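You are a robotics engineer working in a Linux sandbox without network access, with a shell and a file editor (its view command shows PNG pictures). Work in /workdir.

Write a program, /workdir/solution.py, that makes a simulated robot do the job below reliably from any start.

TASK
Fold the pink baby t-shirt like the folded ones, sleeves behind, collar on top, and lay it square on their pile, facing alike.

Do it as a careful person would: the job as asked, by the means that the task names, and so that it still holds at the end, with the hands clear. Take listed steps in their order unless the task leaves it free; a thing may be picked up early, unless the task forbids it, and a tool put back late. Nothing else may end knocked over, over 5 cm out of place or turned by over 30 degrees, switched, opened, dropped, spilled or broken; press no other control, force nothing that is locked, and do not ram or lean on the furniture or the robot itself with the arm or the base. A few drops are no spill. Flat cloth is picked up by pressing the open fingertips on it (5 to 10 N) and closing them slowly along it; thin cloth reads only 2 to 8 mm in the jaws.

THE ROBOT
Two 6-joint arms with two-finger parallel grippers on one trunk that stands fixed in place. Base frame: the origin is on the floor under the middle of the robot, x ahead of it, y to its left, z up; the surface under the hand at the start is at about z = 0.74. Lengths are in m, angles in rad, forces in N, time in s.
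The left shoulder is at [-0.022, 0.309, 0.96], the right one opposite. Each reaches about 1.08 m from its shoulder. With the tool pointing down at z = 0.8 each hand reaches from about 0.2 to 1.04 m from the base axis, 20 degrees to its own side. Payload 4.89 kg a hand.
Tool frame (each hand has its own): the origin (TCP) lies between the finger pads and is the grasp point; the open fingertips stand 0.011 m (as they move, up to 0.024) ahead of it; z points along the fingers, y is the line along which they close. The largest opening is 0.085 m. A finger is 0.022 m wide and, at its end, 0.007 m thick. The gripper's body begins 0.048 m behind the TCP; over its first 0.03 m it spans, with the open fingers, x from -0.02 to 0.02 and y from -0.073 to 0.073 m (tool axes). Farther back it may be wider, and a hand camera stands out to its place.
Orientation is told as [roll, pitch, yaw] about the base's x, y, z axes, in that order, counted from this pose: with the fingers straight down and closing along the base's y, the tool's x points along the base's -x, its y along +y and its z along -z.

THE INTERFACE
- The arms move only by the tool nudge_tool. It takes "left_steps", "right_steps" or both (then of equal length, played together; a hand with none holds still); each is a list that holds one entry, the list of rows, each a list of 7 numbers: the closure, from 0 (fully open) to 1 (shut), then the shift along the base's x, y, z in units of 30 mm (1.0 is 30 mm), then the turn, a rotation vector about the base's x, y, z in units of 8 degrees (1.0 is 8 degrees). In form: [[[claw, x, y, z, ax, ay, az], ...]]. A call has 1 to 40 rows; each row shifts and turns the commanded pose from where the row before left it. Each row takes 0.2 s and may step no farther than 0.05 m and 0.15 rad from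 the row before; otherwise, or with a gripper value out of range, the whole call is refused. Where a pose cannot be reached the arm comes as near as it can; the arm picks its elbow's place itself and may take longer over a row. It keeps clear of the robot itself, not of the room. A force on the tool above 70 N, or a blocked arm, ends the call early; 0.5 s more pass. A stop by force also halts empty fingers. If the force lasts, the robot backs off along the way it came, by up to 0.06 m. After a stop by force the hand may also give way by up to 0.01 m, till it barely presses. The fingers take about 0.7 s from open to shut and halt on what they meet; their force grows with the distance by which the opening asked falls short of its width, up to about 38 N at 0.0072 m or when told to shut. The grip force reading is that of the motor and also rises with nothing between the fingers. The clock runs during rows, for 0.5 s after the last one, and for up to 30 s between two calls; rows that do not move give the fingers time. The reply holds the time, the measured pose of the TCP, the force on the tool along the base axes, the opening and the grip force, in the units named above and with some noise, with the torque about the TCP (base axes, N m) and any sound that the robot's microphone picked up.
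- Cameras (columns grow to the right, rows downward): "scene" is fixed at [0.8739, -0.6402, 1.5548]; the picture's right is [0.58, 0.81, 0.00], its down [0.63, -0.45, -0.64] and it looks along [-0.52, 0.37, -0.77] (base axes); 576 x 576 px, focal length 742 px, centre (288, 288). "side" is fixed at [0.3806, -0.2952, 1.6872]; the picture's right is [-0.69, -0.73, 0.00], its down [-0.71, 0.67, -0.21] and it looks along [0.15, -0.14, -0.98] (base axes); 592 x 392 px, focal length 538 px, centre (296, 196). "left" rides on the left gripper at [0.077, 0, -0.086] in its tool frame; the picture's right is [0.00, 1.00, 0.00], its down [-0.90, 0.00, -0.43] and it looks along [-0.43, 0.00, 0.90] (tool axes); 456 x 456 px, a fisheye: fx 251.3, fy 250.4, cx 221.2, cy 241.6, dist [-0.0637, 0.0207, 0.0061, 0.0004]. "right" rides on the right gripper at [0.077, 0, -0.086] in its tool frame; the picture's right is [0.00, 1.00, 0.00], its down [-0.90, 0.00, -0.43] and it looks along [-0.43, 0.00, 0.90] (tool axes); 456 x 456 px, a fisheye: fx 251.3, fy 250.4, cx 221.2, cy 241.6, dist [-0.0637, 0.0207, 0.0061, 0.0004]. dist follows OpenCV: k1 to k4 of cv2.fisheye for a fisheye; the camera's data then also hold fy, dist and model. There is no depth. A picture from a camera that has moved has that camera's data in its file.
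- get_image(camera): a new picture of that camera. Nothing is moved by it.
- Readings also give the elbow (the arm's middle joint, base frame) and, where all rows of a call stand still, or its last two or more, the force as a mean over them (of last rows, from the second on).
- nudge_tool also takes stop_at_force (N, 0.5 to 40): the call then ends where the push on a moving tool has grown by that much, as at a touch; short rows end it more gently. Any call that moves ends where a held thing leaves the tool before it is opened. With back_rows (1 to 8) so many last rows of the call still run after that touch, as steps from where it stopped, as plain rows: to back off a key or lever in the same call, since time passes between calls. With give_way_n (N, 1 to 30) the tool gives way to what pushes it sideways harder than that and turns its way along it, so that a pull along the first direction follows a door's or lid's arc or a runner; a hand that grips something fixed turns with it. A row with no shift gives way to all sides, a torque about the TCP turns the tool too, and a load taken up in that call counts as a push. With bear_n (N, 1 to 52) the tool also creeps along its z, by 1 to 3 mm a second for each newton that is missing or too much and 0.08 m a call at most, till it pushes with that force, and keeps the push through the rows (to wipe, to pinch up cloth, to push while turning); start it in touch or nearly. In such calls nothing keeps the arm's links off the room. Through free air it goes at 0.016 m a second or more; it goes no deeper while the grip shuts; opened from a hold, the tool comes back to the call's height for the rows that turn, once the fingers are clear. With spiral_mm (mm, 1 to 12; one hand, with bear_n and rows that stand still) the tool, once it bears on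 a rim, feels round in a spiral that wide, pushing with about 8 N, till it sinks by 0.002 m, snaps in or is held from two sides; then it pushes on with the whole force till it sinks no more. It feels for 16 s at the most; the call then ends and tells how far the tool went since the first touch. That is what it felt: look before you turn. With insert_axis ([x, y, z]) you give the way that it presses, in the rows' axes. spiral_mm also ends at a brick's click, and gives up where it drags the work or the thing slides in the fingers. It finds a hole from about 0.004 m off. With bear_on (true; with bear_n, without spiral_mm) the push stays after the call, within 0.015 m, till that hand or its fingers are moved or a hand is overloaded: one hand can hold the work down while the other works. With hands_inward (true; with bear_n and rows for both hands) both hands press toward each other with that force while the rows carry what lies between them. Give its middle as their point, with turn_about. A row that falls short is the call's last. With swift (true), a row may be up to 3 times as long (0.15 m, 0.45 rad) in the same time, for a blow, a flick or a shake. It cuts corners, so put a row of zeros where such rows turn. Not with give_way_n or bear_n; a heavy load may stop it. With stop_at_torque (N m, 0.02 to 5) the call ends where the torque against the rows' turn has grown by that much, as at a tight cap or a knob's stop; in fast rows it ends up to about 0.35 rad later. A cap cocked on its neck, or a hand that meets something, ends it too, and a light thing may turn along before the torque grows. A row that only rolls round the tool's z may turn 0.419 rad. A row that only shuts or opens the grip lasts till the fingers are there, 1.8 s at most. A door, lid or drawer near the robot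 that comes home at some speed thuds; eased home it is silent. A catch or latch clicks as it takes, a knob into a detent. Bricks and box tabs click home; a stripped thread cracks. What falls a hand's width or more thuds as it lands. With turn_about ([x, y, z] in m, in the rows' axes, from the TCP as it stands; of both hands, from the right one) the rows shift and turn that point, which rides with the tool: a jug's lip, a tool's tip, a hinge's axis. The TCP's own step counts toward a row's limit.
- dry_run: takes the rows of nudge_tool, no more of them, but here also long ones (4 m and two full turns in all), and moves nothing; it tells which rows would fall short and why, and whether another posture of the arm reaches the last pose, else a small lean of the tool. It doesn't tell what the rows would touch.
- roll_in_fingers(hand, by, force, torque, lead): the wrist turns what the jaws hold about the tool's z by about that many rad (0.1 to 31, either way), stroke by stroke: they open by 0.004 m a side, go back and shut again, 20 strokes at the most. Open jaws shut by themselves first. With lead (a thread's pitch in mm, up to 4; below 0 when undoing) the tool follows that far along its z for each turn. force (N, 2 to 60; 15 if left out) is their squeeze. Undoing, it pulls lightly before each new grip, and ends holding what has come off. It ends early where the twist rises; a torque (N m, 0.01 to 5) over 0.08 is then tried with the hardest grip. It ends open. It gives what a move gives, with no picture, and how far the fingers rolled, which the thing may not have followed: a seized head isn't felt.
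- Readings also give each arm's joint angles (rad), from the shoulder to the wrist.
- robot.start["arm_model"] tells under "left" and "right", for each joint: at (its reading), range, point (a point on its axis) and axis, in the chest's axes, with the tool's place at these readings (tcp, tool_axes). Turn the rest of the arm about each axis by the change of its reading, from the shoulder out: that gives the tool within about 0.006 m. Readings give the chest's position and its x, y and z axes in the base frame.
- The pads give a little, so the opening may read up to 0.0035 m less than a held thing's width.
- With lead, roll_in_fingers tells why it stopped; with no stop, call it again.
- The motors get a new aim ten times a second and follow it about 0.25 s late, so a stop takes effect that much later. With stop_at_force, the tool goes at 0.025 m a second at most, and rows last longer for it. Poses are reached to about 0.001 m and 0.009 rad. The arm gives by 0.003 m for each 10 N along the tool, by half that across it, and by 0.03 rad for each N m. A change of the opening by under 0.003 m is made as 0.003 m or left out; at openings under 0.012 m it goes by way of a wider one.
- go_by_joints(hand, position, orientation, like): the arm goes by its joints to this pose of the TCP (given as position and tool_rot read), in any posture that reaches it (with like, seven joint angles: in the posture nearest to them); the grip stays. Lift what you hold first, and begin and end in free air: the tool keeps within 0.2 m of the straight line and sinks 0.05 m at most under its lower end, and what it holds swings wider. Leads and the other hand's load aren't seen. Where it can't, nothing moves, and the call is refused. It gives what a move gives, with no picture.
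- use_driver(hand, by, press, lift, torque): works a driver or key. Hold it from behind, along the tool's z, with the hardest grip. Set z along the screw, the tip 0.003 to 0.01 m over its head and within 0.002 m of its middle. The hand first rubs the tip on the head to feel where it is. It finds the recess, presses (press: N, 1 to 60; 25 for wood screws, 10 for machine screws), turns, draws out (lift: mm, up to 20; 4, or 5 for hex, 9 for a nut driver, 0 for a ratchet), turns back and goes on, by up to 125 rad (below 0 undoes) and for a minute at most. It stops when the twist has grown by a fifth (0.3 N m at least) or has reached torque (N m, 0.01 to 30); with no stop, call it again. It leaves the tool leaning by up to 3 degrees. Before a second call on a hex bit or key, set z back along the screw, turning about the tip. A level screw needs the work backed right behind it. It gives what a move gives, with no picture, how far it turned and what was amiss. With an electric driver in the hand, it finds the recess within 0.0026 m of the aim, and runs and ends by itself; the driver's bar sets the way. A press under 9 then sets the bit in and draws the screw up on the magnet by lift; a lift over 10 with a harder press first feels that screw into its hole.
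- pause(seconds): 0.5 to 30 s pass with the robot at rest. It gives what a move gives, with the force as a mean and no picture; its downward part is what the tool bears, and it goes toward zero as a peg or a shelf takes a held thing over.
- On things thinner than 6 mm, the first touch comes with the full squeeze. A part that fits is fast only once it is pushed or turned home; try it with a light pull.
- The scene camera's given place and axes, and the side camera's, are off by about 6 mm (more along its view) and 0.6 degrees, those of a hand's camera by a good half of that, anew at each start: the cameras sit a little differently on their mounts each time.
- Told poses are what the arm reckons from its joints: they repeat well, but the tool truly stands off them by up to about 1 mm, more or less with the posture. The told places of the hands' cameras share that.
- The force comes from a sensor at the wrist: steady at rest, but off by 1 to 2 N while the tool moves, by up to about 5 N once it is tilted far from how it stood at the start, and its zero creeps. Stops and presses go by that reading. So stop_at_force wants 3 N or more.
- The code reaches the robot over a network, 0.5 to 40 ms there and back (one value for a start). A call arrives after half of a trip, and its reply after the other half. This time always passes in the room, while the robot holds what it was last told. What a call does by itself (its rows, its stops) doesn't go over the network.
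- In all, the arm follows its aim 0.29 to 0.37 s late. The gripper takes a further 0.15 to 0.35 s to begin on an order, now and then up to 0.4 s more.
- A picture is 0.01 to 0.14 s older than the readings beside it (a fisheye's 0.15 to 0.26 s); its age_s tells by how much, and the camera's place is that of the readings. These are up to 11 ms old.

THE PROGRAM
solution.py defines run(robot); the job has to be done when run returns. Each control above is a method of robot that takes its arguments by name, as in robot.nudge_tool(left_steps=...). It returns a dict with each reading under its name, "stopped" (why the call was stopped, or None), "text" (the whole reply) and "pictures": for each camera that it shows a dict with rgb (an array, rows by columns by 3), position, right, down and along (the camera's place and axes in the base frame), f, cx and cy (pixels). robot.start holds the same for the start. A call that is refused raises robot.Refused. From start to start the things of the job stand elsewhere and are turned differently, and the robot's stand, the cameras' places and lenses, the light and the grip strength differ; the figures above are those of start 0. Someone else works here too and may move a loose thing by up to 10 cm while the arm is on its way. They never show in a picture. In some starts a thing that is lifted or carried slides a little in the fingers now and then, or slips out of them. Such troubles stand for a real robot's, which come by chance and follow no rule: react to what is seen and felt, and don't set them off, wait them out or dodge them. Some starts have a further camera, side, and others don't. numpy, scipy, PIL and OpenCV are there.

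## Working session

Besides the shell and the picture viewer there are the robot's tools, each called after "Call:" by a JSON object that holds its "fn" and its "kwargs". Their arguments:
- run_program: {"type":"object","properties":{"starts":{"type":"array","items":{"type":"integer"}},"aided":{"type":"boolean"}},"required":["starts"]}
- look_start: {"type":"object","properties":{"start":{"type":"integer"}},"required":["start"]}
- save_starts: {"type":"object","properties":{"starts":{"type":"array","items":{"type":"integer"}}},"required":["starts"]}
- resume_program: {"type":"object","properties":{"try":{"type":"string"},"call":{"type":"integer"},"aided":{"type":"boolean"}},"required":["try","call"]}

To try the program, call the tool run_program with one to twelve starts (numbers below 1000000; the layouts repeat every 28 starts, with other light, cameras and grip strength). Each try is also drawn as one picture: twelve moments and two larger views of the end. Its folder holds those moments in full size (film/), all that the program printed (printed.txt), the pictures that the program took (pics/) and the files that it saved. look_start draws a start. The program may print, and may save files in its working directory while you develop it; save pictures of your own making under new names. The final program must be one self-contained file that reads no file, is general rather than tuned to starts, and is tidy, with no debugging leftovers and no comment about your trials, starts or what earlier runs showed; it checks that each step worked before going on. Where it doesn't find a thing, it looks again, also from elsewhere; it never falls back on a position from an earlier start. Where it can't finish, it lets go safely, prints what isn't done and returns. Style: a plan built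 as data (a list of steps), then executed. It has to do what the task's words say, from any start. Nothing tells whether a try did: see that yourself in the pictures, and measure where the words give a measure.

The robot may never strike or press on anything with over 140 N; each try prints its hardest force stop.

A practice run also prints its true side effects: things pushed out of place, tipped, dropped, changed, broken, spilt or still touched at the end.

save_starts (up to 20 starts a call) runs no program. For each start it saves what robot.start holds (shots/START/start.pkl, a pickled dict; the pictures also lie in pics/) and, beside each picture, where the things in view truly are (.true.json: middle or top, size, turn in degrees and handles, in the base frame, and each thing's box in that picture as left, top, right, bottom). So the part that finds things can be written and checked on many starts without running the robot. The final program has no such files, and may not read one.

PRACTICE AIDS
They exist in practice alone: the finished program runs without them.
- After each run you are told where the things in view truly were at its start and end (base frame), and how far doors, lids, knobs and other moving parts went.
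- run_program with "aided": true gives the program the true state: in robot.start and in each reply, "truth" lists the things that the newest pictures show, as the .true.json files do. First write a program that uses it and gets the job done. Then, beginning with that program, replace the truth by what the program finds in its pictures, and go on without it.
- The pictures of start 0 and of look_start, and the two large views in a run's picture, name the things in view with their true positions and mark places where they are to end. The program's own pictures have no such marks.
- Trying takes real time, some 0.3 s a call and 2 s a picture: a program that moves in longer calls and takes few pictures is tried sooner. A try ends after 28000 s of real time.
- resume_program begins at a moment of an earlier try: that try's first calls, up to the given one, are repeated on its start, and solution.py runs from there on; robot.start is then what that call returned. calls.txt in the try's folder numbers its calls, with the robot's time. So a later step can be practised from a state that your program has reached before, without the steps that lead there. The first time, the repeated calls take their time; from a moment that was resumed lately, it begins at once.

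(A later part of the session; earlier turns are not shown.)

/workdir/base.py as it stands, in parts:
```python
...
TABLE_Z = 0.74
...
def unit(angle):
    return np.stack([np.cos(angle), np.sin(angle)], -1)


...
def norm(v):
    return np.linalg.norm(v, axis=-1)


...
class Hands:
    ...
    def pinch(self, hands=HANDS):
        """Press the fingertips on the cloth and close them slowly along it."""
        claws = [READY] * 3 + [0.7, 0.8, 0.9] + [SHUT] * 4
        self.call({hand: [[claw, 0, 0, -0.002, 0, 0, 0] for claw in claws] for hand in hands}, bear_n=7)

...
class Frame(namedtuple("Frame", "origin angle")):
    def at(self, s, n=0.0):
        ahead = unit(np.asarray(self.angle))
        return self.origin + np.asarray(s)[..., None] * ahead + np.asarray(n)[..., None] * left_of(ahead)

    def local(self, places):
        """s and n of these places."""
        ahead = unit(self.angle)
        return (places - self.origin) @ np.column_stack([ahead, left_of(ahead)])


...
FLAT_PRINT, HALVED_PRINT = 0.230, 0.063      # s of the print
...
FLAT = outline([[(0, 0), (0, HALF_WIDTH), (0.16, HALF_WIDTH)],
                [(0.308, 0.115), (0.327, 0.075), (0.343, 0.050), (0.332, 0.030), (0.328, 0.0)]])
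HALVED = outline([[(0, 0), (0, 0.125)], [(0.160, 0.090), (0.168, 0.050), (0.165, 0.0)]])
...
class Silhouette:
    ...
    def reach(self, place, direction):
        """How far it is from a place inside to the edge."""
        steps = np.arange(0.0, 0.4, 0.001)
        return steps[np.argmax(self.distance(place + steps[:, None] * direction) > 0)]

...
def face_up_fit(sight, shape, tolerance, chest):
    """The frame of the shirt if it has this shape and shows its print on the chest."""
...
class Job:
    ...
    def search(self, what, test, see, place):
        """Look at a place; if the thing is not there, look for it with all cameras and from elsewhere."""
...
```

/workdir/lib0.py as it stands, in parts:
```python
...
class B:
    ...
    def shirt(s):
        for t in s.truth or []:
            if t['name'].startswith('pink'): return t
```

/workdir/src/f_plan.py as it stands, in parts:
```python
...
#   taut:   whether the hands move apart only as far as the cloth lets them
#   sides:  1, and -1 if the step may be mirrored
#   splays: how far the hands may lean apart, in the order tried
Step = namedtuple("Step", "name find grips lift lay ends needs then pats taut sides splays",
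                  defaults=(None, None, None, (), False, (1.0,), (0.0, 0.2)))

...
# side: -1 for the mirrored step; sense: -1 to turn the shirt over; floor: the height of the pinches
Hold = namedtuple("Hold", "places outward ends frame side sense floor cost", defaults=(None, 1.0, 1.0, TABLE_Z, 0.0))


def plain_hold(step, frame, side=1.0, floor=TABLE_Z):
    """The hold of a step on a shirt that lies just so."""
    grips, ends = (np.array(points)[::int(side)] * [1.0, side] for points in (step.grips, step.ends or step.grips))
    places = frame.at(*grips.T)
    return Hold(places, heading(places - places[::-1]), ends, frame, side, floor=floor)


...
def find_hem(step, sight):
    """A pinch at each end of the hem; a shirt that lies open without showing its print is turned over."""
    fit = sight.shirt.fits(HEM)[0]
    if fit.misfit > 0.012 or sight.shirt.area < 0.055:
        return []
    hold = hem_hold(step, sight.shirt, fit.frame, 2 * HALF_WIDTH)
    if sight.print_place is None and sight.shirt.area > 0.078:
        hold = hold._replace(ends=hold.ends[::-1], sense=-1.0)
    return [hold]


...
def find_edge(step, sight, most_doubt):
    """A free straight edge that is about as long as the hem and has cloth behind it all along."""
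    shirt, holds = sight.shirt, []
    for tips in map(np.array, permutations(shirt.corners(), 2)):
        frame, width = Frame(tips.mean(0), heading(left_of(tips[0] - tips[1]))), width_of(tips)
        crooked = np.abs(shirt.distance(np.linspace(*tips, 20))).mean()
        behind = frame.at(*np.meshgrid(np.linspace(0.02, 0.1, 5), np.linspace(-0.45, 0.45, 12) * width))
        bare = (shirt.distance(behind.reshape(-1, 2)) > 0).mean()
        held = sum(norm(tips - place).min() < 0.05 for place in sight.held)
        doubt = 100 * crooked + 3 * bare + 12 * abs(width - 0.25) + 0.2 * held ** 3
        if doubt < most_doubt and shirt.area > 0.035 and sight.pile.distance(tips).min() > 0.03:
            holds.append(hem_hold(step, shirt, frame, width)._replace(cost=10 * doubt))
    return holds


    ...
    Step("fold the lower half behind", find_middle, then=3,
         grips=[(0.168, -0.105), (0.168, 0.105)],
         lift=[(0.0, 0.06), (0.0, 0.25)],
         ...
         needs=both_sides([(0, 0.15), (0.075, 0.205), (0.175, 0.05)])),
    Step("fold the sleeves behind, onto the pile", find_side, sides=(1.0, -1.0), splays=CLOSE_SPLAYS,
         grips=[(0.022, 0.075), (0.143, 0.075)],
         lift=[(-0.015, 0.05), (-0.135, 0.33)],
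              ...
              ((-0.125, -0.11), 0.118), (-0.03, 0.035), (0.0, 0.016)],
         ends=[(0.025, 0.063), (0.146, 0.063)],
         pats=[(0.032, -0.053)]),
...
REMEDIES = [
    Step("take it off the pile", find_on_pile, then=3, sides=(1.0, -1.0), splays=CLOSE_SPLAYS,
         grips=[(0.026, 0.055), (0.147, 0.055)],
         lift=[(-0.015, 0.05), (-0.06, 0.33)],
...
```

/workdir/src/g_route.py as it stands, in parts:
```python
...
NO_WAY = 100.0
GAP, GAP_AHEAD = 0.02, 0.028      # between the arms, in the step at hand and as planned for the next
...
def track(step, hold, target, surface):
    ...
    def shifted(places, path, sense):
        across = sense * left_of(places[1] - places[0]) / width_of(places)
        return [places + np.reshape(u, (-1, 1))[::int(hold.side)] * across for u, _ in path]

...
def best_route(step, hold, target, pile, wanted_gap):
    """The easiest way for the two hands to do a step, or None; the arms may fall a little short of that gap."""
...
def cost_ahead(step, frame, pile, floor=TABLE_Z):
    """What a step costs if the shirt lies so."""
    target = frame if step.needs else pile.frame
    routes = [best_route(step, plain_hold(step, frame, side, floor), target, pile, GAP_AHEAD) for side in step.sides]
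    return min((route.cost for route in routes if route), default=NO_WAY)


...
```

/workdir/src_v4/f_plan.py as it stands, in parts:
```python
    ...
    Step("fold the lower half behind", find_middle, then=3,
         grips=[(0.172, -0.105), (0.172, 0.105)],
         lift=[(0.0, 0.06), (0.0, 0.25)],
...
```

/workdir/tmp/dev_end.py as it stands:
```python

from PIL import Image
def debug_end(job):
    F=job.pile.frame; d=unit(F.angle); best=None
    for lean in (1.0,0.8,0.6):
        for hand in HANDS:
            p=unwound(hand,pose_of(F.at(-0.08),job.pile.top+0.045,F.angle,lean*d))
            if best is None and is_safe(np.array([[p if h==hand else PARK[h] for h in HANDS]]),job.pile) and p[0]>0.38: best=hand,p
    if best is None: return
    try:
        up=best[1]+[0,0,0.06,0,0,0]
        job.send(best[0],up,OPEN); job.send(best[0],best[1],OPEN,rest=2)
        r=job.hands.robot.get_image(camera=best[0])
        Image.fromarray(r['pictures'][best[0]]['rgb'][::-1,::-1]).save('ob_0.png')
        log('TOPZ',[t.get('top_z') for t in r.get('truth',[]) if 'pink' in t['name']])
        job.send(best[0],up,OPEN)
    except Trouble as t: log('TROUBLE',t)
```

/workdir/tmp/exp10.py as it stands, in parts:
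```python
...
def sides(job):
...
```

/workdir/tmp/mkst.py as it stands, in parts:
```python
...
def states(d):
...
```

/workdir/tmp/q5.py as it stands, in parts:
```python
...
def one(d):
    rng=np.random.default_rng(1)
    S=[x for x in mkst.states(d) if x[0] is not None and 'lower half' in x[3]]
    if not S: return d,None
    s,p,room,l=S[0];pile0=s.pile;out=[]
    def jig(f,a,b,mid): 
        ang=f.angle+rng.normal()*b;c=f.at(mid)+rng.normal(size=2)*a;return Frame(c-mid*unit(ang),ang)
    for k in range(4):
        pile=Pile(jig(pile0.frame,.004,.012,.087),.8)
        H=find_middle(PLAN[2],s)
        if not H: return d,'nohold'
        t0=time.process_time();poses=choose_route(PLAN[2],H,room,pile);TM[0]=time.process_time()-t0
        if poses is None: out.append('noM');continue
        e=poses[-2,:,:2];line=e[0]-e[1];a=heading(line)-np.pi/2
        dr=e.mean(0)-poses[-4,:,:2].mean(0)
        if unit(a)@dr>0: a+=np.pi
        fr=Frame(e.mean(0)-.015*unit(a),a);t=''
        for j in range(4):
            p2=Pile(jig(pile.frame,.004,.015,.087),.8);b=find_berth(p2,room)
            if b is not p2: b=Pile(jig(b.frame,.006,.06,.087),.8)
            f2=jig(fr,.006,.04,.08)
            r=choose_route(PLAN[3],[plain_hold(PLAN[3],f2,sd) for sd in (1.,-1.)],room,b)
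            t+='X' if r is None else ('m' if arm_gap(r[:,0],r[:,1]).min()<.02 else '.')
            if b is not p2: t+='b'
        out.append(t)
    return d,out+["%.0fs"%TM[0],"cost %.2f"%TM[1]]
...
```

```bash
cd /workdir/tmp; cat > s3.py <<'EOF'
from p6 import *
import mkst
rows=[]
for a in sys.argv[1:]:
  for d in sorted(glob.glob('../runs/'+a)):
    log=open(d+'/log.txt').read()
    try: S=[x for x in mkst.states(d) if x[0] is not None]
    except Exception as e: print(d,e);continue
    for k,(s,p,room,l) in enumerate(S):
        if 'the sleeves' not in l: continue
        L=log.split(l)[1].split('SIGHT')[0].split('\n')
        i=[j for j,x in enumerate(L) if 'call 10 rows' in x and re.search(r'F=\[[^\]]*, [5-9]\.\d\]',x)]
        F=face_up_fit(s,HALVED,.03,HALVED_PRINT)
        if not i or F is None: continue
        o=np.array([float(x)*1000 for x in re.findall(r'o=(\S+)',L[i[0]])])
        Q=np.array([eval(x) for x in re.findall(r'\| [lr] (\[.*?\])',L[i[0]])])
        q=F.local(Q[:,:2]);u=np.argmax(q[:,0]);n=q[u,1]
        pr=F.local(s.print_place)
        edge=-(s.shirt.reach(F.at(.05,n),-unit(F.angle))-.05);top=s.shirt.reach(F.at(.1,n),unit(F.angle))+.1
        # half fold
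        fs,fl=S[k-1][0],S[k-1][3];Ff=face_up_fit(fs,FLAT,.03,FLAT_PRINT);g=np.nan;hem=np.nan;prf=np.nan
        if Ff is not None and 'lower half' in fl:
            G=Ff.local(np.array(eval(re.search(r'pinch (\[\[.*?\]\])',fl)[1])));j=np.argmax(G[:,1]*n);g=G[j,0]
            hem=.05-fs.shirt.reach(Ff.at(.05,n),-unit(Ff.angle));prf=Ff.local(fs.print_place)[0]
        rows.append((o[u],d[8:].ljust(13),'print %.0f top %.0f edge %.0f pinch %.0f %.0f | flat: print-hem %.0f grip-hem %.0f'%(1000*pr[0],1000*top,1000*edge,1000*q[u,0],1000*n,1000*(prf-hem),1000*(g-hem)),re.search(r'lean pinch.*',fl)[0] if fl else ''))
for r in sorted(rows): print(*r)
EOF
python s3.py '03[89]_*' '04[2-5]_*'
```

```text
3.2 043_start12   print 64 top 162 edge -2 pinch 142 -73 | flat: print-hem nan grip-hem nan lean pinch [11. 11.] max [17. 22.] end [11. 10.] gap 0.035
3.2 045_start164  print 67 top 167 edge -5 pinch 143 -67 | flat: print-hem 229 grip-hem 167 lean pinch [0. 0.] max [0. 0.] end [0. 0.] gap 0.064
3.8 043_start57   print 59 top 153 edge 1 pinch 142 -84 | flat: print-hem 228 grip-hem 166 lean pinch [11.  0.] max [20.  0.] end [11.  0.] gap 0.047
3.9 045_start143  print 73 top 156 edge -2 pinch 143 86 | flat: print-hem 232 grip-hem 170 lean pinch [0. 0.] max [0. 0.] end [0. 0.] gap 0.064
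4.0 038_start48   print 69 top 173 edge -7 pinch 143 -63 | flat: print-hem 237 grip-hem 175 lean pinch [ 0. 11.] max [61. 11.] end [20. 11.] gap 0.028
4.1000000000000005 045_start160  print 69 top 166 edge -3 pinch 143 -69 | flat: print-hem 227 grip-hem 164 lean pinch [0. 0.] max [61.  0.] end [9. 0.] gap 0.052
4.4 038_start37   print 63 top 165 edge -2 pinch 143 72 | flat: print-hem 232 grip-hem 174 lean pinch [0. 0.] max [0. 0.] end [0. 0.] gap 0.064
4.4 039_start64   print 66 top 160 edge -2 pinch 143 78 | flat: print-hem 227 grip-hem 166 lean pinch [0. 0.] max [0. 0.] end [0. 0.] gap 0.064
4.4 043_start97   print 62 top 168 edge -2 pinch 143 -62 | flat: print-hem 225 grip-hem 164 lean pinch [11.  0.] max [29.  0.] end [11.  0.] gap 0.027
4.4 045_start163  print 61 top 162 edge -1 pinch 143 -75 | flat: print-hem 223 grip-hem 161 lean pinch [0. 0.] max [38.  0.] end [0. 0.] gap 0.040
4.5 044_start127  print 69 top 162 edge -3 pinch 143 79 | flat: print-hem 229 grip-hem 167 lean pinch [2. 0.] max [28.  0.] end [0. 0.] gap 0.064
4.8 038_start29   print 65 top 167 edge -3 pinch 143 -62 | flat: print-hem 229 grip-hem 172 lean pinch [7. 0.] max [14.  0.] end [0. 0.] gap 0.064
4.8 038_start49   print 56 top 160 edge 1 pinch 143 85 | flat: print-hem 229 grip-hem 173 lean pinch [0. 0.] max [9. 0.] end [0. 0.] gap 0.033
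4.8 043_start12   print 68 top 169 edge -4 pinch 143 -65 | flat: print-hem 226 grip-hem 164 lean pinch [14.  0.] max [25.  0.] end [11.  0.] gap 0.053
4.8 044_start137  print 53 top 163 edge -1 pinch 144 -77 | flat: print-hem 218 grip-hem 158 lean pinch [2. 0.] max [38.  0.] end [0. 0.] gap 0.048
4.8 045_start165  print 69 top 170 edge -3 pinch 143 -68 | flat: print-hem 228 grip-hem 167 lean pinch [2. 0.] max [38.  0.] end [0. 0.] gap 0.050
4.8999999999999995 045_start161  print 63 top 152 edge 1 pinch 143 84 | flat: print-hem 217 grip-hem 155 lean pinch [7. 0.] max [19.  0.] end [0. 0.] gap 0.057
5.2 038_start35   print 61 top 164 edge -1 pinch 143 -66 | flat: print-hem 225 grip-hem 164 lean pinch [0. 0.] max [38.  0.] end [0. 0.] gap 0.062
5.2 039_start59   print 62 top 164 edge -2 pinch 143 -70 | flat: print-hem 227 grip-hem 166 lean pinch [0. 0.] max [24.  0.] end [0. 0.] gap 0.064
5.2 045_start143  print 61 top 163 edge -1 pinch 143 -72 | flat: print-hem 210 grip-hem 149 lean pinch [ 0. 11.] max [ 9. 11.] end [ 0. 11.] gap 0.041
5.3 043_start6    print 63 top 166 edge -2 pinch 143 68 | flat: print-hem 235 grip-hem 174 lean pinch [0. 0.] max [0. 0.] end [0. 0.] gap 0.064
5.3 044_start129  print 68 top 169 edge -5 pinch 143 -75 | flat: print-hem 232 grip-hem 172 lean pinch [0. 0.] max [24.  0.] end [0. 0.] gap 0.064
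5.5 039_start69   print 67 top 163 edge -2 pinch 143 74 | flat: print-hem 239 grip-hem 177 lean pinch [0. 0.] max [9. 0.] end [0. 0.] gap 0.027
5.5 043_start10   print 66 top 160 edge 2 pinch 143 74 | flat: print-hem 241 grip-hem 179 lean pinch [11.  0.] max [11.  0.] end [11.  0.] gap 0.055
5.5 043_start2    print 61 top 166 edge -4 pinch 143 -68 | flat: print-hem 235 grip-hem 173 lean pinch [0. 0.] max [14.  0.] end [0. 0.] gap 0.049
5.6 038_start50   print 61 top 164 edge -1 pinch 143 -74 | flat: print-hem 230 grip-hem 171 lean pinch [0. 0.] max [33.  0.] end [0. 0.] gap 0.059
5.8999999999999995 044_start126  print 69 top 164 edge -3 pinch 143 78 | flat: print-hem 229 grip-hem 168 lean pinch [18.  0.] max [24.  0.] end [0. 0.] gap 0.045
6.0 038_start41   print 63 top 159 edge -1 pinch 143 81 | flat: print-hem 237 grip-hem 175 lean pinch [2. 0.] max [14.  0.] end [0. 0.] gap 0.027
6.0 038_start52   print 56 top 167 edge -3 pinch 142 -66 | flat: print-hem 227 grip-hem 171 lean pinch [0. 0.] max [0. 0.] end [0. 0.] gap 0.064
6.0 044_start128  print 70 top 165 edge -4 pinch 143 80 | flat: print-hem 227 grip-hem 165 lean pinch [0. 0.] max [5. 0.] end [0. 0.] gap 0.064
6.4 043_start65   print 70 top 164 edge -4 pinch 144 80 | flat: print-hem 236 grip-hem 174 lean pinch [0. 0.] max [0. 0.] end [0. 0.] gap 0.064
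6.8 038_start31   print 48 top 167 edge -2 pinch 144 79 | flat: print-hem 221 grip-hem 169 lean pinch [0. 0.] max [0. 0.] end [0. 0.] gap 0.064
6.8 039_start76   print 61 top 163 edge -3 pinch 143 -75 | flat: print-hem 230 grip-hem 168 lean pinch [0. 0.] max [61.  0.] end [9. 0.] gap 0.052
6.8 044_start138  print 65 top 167 edge -1 pinch 142 -65 | flat: print-hem 232 grip-hem 170 lean pinch [0. 0.] max [0. 0.] end [0. 0.] gap 0.064
6.8 045_start147  print 71 top 161 edge -2 pinch 142 84 | flat: print-hem 231 grip-hem 170 lean pinch [0. 0.] max [28.  0.] end [0. 0.] gap 0.039
7.0 043_start79   print 66 top 163 edge -2 pinch 143 -75 | flat: print-hem 219 grip-hem 157 lean pinch [0. 0.] max [38.  0.] end [0. 0.] gap 0.040
7.3 042_start80   print 67 top 167 edge -3 pinch 144 -71 | flat: print-hem 231 grip-hem 169 lean pinch [0. 0.] max [0. 0.] end [0. 0.] gap 0.064
7.3 045_start140  print 70 top 159 edge -0 pinch 142 80 | flat: print-hem 228 grip-hem 166 lean pinch [18.  5.] max [28. 28.] end [0. 0.] gap 0.064
7.5 038_start36   print 65 top 157 edge -0 pinch 143 83 | flat: print-hem 229 grip-hem 171 lean pinch [0. 0.] max [0. 0.] end [0. 0.] gap 0.064
7.5 042_start65   print 66 top 166 edge -4 pinch 143 69 | flat: print-hem 236 grip-hem 174 lean pinch [0. 0.] max [0. 0.] end [0. 0.] gap 0.064
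7.5 044_start123  print 72 top 164 edge -2 pinch 144 -71 | flat: print-hem 228 grip-hem 166 lean pinch [0. 0.] max [0. 0.] end [0. 0.] gap 0.064
7.5 045_start164  print 66 top 161 edge -2 pinch 143 -80 | flat: print-hem 230 grip-hem 168 lean pinch [0. 0.] max [0. 0.] end [0. 0.] gap 0.064
7.6 043_start78   print 67 top 159 edge 1 pinch 143 -81 | flat: print-hem 232 grip-hem 171 lean pinch [0. 0.] max [0. 0.] end [0. 0.] gap 0.035
7.6 043_start80   print 67 top 166 edge -3 pinch 143 -73 | flat: print-hem 229 grip-hem 167 lean pinch [0. 0.] max [0. 0.] end [0. 0.] gap 0.064
7.6 044_start131  print 67 top 162 edge -2 pinch 143 77 | flat: print-hem 234 grip-hem 172 lean pinch [7. 0.] max [19.  0.] end [0. 0.] gap 0.053
7.6 045_start162  print 65 top 163 edge -1 pinch 143 -66 | flat: print-hem 229 grip-hem 167 lean pinch [0. 0.] max [33.  0.] end [0. 0.] gap 0.059
7.6 045_start167  print 68 top 159 edge 1 pinch 143 79 | flat: print-hem 235 grip-hem 173 lean pinch [0. 0.] max [9. 0.] end [0. 0.] gap 0.064
7.8 045_start148  print 72 top 159 edge -1 pinch 143 79 | flat: print-hem 231 grip-hem 168 lean pinch [0. 0.] max [0. 0.] end [0. 0.] gap 0.064
8.0 039_start79   print 69 top 162 edge -3 pinch 142 -73 | flat: print-hem 228 grip-hem 166 lean pinch [0. 0.] max [38.  0.] end [0. 0.] gap 0.040
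8.0 044_start114  print 67 top 163 edge -1 pinch 144 -69 | flat: print-hem 229 grip-hem 169 lean pinch [0. 0.] max [0. 0.] end [0. 0.] gap 0.064
8.200000000000001 039_start77   print 67 top 165 edge -3 pinch 143 77 | flat: print-hem 235 grip-hem 173 lean pinch [7. 0.] max [14.  0.] end [0. 0.] gap 0.045
8.3 044_start116  print 66 top 164 edge -2 pinch 144 -72 | flat: print-hem 235 grip-hem 174 lean pinch [7. 0.] max [14.  0.] end [0. 0.] gap 0.064
8.4 038_start33   print 65 top 162 edge -2 pinch 144 79 | flat: print-hem 232 grip-hem 173 lean pinch [0. 0.] max [5. 0.] end [0. 0.] gap 0.062
8.4 042_start65   print 69 top 164 edge -3 pinch 144 76 | flat: print-hem 235 grip-hem 173 lean pinch [0. 0.] max [0. 0.] end [0. 0.] gap 0.064
8.4 044_start112  print 67 top 160 edge -1 pinch 143 80 | flat: print-hem 229 grip-hem 167 lean pinch [9. 0.] max [19. 28.] end [0. 0.] gap 0.044
8.5 045_start153  print 69 top 164 edge -3 pinch 143 76 | flat: print-hem 217 grip-hem 155 lean pinch [2. 0.] max [14.  0.] end [0. 0.] gap 0.047
8.8 042_start61   print 64 top 164 edge -2 pinch 143 -74 | flat: print-hem 223 grip-hem 161 lean pinch [ 0. 11.] max [19. 11.] end [ 0. 11.] gap 0.036
```

```bash
cd /workdir; python - <<'EOF'
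def sub(f,a,b):
    s=open(f).read(); assert s.count(a)==1,(f,a,s.count(a)); open(f,'w').write(s.replace(a,b))
f='src/f_plan.py'
sub(f,'grips=[(0.168, -0.105), (0.168, 0.105)]','grips=[(0.172, -0.105), (0.172, 0.105)]')
sub(f,'grips=[(0.022, 0.075), (0.143, 0.075)]','grips=[(0.020, 0.075), (0.140, 0.075)]')
sub(f,'ends=[(0.025, 0.063), (0.146, 0.063)]','ends=[(0.023, 0.063), (0.143, 0.063)]')
sub(f,'grips=[(0.026, 0.055), (0.147, 0.055)]','grips=[(0.023, 0.055), (0.143, 0.055)]')
sub(f,'#   sides:  1, and -1 if the step may be mirrored','#   sides:  what the step costs extra as given (1) and, if it may be, mirrored (-1)')
sub(f,'defaults=(None, None, None, (), False, (1.0,), (0.0, 0.2)))','defaults=(None, None, None, (), False, {1: 0.0}, (0.0, 0.2)))')
sub(f,'find_side, sides=(1.0, -1.0),','find_side, sides={1: 1.2, -1: 0.0},')
sub(f,'then=3, sides=(1.0, -1.0),','then=3, sides={1: 0.0, -1: 0.0},')
sub(f,'defaults=(None, 1.0, 1.0, TABLE_Z, 0.0))','defaults=(None, 1, 1, TABLE_Z, 0.0))')
sub(f,'def plain_hold(step, frame, side=1.0, floor=TABLE_Z):','def plain_hold(step, frame, side=1, floor=TABLE_Z):')
sub(f,'np.array(points)[::int(side)]','np.array(points)[::side]')
sub(f,'ends, frame, side, floor=floor)','ends, frame, side, floor=floor, cost=step.sides[side])')
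sub(f,'sense=-1.0)','sense=-1)')
sub(f,'''        held = sum(norm(tips - place).min() < 0.05 for place in sight.held)
''','''        is_hem = sight.print_place is not None and norm(frame.at(FLAT_PRINT) - sight.print_place) < 0.04
        held = 0 if is_hem else sum(norm(tips - place).min() < 0.05 for place in sight.held)
''')
f='src/g_route.py'
sub(f,'[::int(hold.side)]','[::hold.side]')
sub(f,'''    routes = [best_route(step, plain_hold(step, frame, side, floor), target, pile, GAP_AHEAD) for side in step.sides]
    return min((route.cost for route in routes if route), default=NO_WAY)''','''    holds = [plain_hold(step, frame, side, floor) for side in step.sides]
    routes = [best_route(step, hold, target, pile, GAP_AHEAD) for hold in holds]
    return min((hold.cost + route.cost for hold, route in zip(holds, routes) if route), default=NO_WAY)''')
EOF
./mk.sh; python fin.py; cd tmp; sed -i 's/for sd in (1.,-1.)/for sd in (1,-1)/; s/for run in (.038.,.039.,.043.,.044.)/for run in ("038","039","043","044","045")/' q5.py; python - <<'EOF'
s=open('q5.py').read()
s=s.replace("            if b is not p2: t+='b'","            if r is not None and b.frame.local(r[-2,:,:2])[:,1].mean()>0: t+='+'\n            if b is not p2: t+='b'")
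open('q5.py','w').write(s)
EOF
timeout 570 python q5.py
```

```text
1262 lines
0 045_start140 ['....', '....', '....', '....', '3s', 'cost 0.61']
1 043_start57 ['....', '....', '....', '....', '2s', 'cost 0.40']
2 044_start114 ['....', '....', '....', '....', '5s', 'cost 0.53']
3 045_start143 ['....', '....', '....', '....', '6s', 'cost 1.08']
4 044_start116 ['....', '....', '....', '....', '5s', 'cost 0.58']
5 038_start33 ['....', '....', '....', '....', '4s', 'cost 0.58']
6 043_start6 ['....', '....', '....', '....', '4s', 'cost 0.46']
7 045_start147 ['.b.b.b.b', '.b.b.b.b', '.b.b.b.b', '.b.b.b.b', '2s', 'cost 0.45']
8 045_start148 ['....', '....', '....', '....', '3s', 'cost 0.38']
9 043_start65 ['....', '....', '....', '....', '3s', 'cost 0.45']
10 043_start10 ['....', '....', '....', '....', '2s', 'cost 0.37']
11 044_start123 ['....', '....', '....', '....', '2s', 'cost 0.59']
12 043_start12 ['....', '....', '....', '....', '2s', 'cost 0.33']
13 045_start153 ['....', '....', '....', '....', '3s', 'cost 0.49']
14 044_start126 ['.+.+.+.+', '.+.+.+.+', '....', '....', '2s', 'cost 0.49']
15 044_start127 ['....', '....', '....', '....', '3s', 'cost 0.37']
16 044_start128 ['....', '....', '....', '....', '5s', 'cost 0.47']
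17 044_start129 ['....', '....', '....', '....', '4s', 'cost 0.38']
19 044_start131 ['....', '....', '....', '....', '2s', 'cost 0.33']
20 045_start160 ['.b.b.b.b', '.b.b.b.b', '.b.b.b.b', '.b.b.b.b', '5s', 'cost 0.78']
21 045_start161 ['....', '....', '....', '..+..', '4s', 'cost 0.96']
22 045_start162 ['.b.b.b.b', '.b.b.b.b', '.b.b.b.b', '.b.b.b.b', '5s', 'cost 0.50']
23 045_start163 ['.b.b.b.b', '.b.b.b.b', '.b.b.b.b', '.b.b.b.b', '6s', 'cost 0.89']
24 045_start164 ['....', '....', '....', '....', '4s', 'cost 0.32']
25 045_start165 ['....', 'm...', '....', '...m', '4s', 'cost 2.08']
26 044_start138 ['....', '....', '....', '....', '3s', 'cost 0.48']
27 045_start167 ['....', '....', '....', '....', '3s', 'cost 0.37']
```

```bash
cd /workdir; cat base.py tmp/dev_end.py > solution.py
```

```text
(no output)
```

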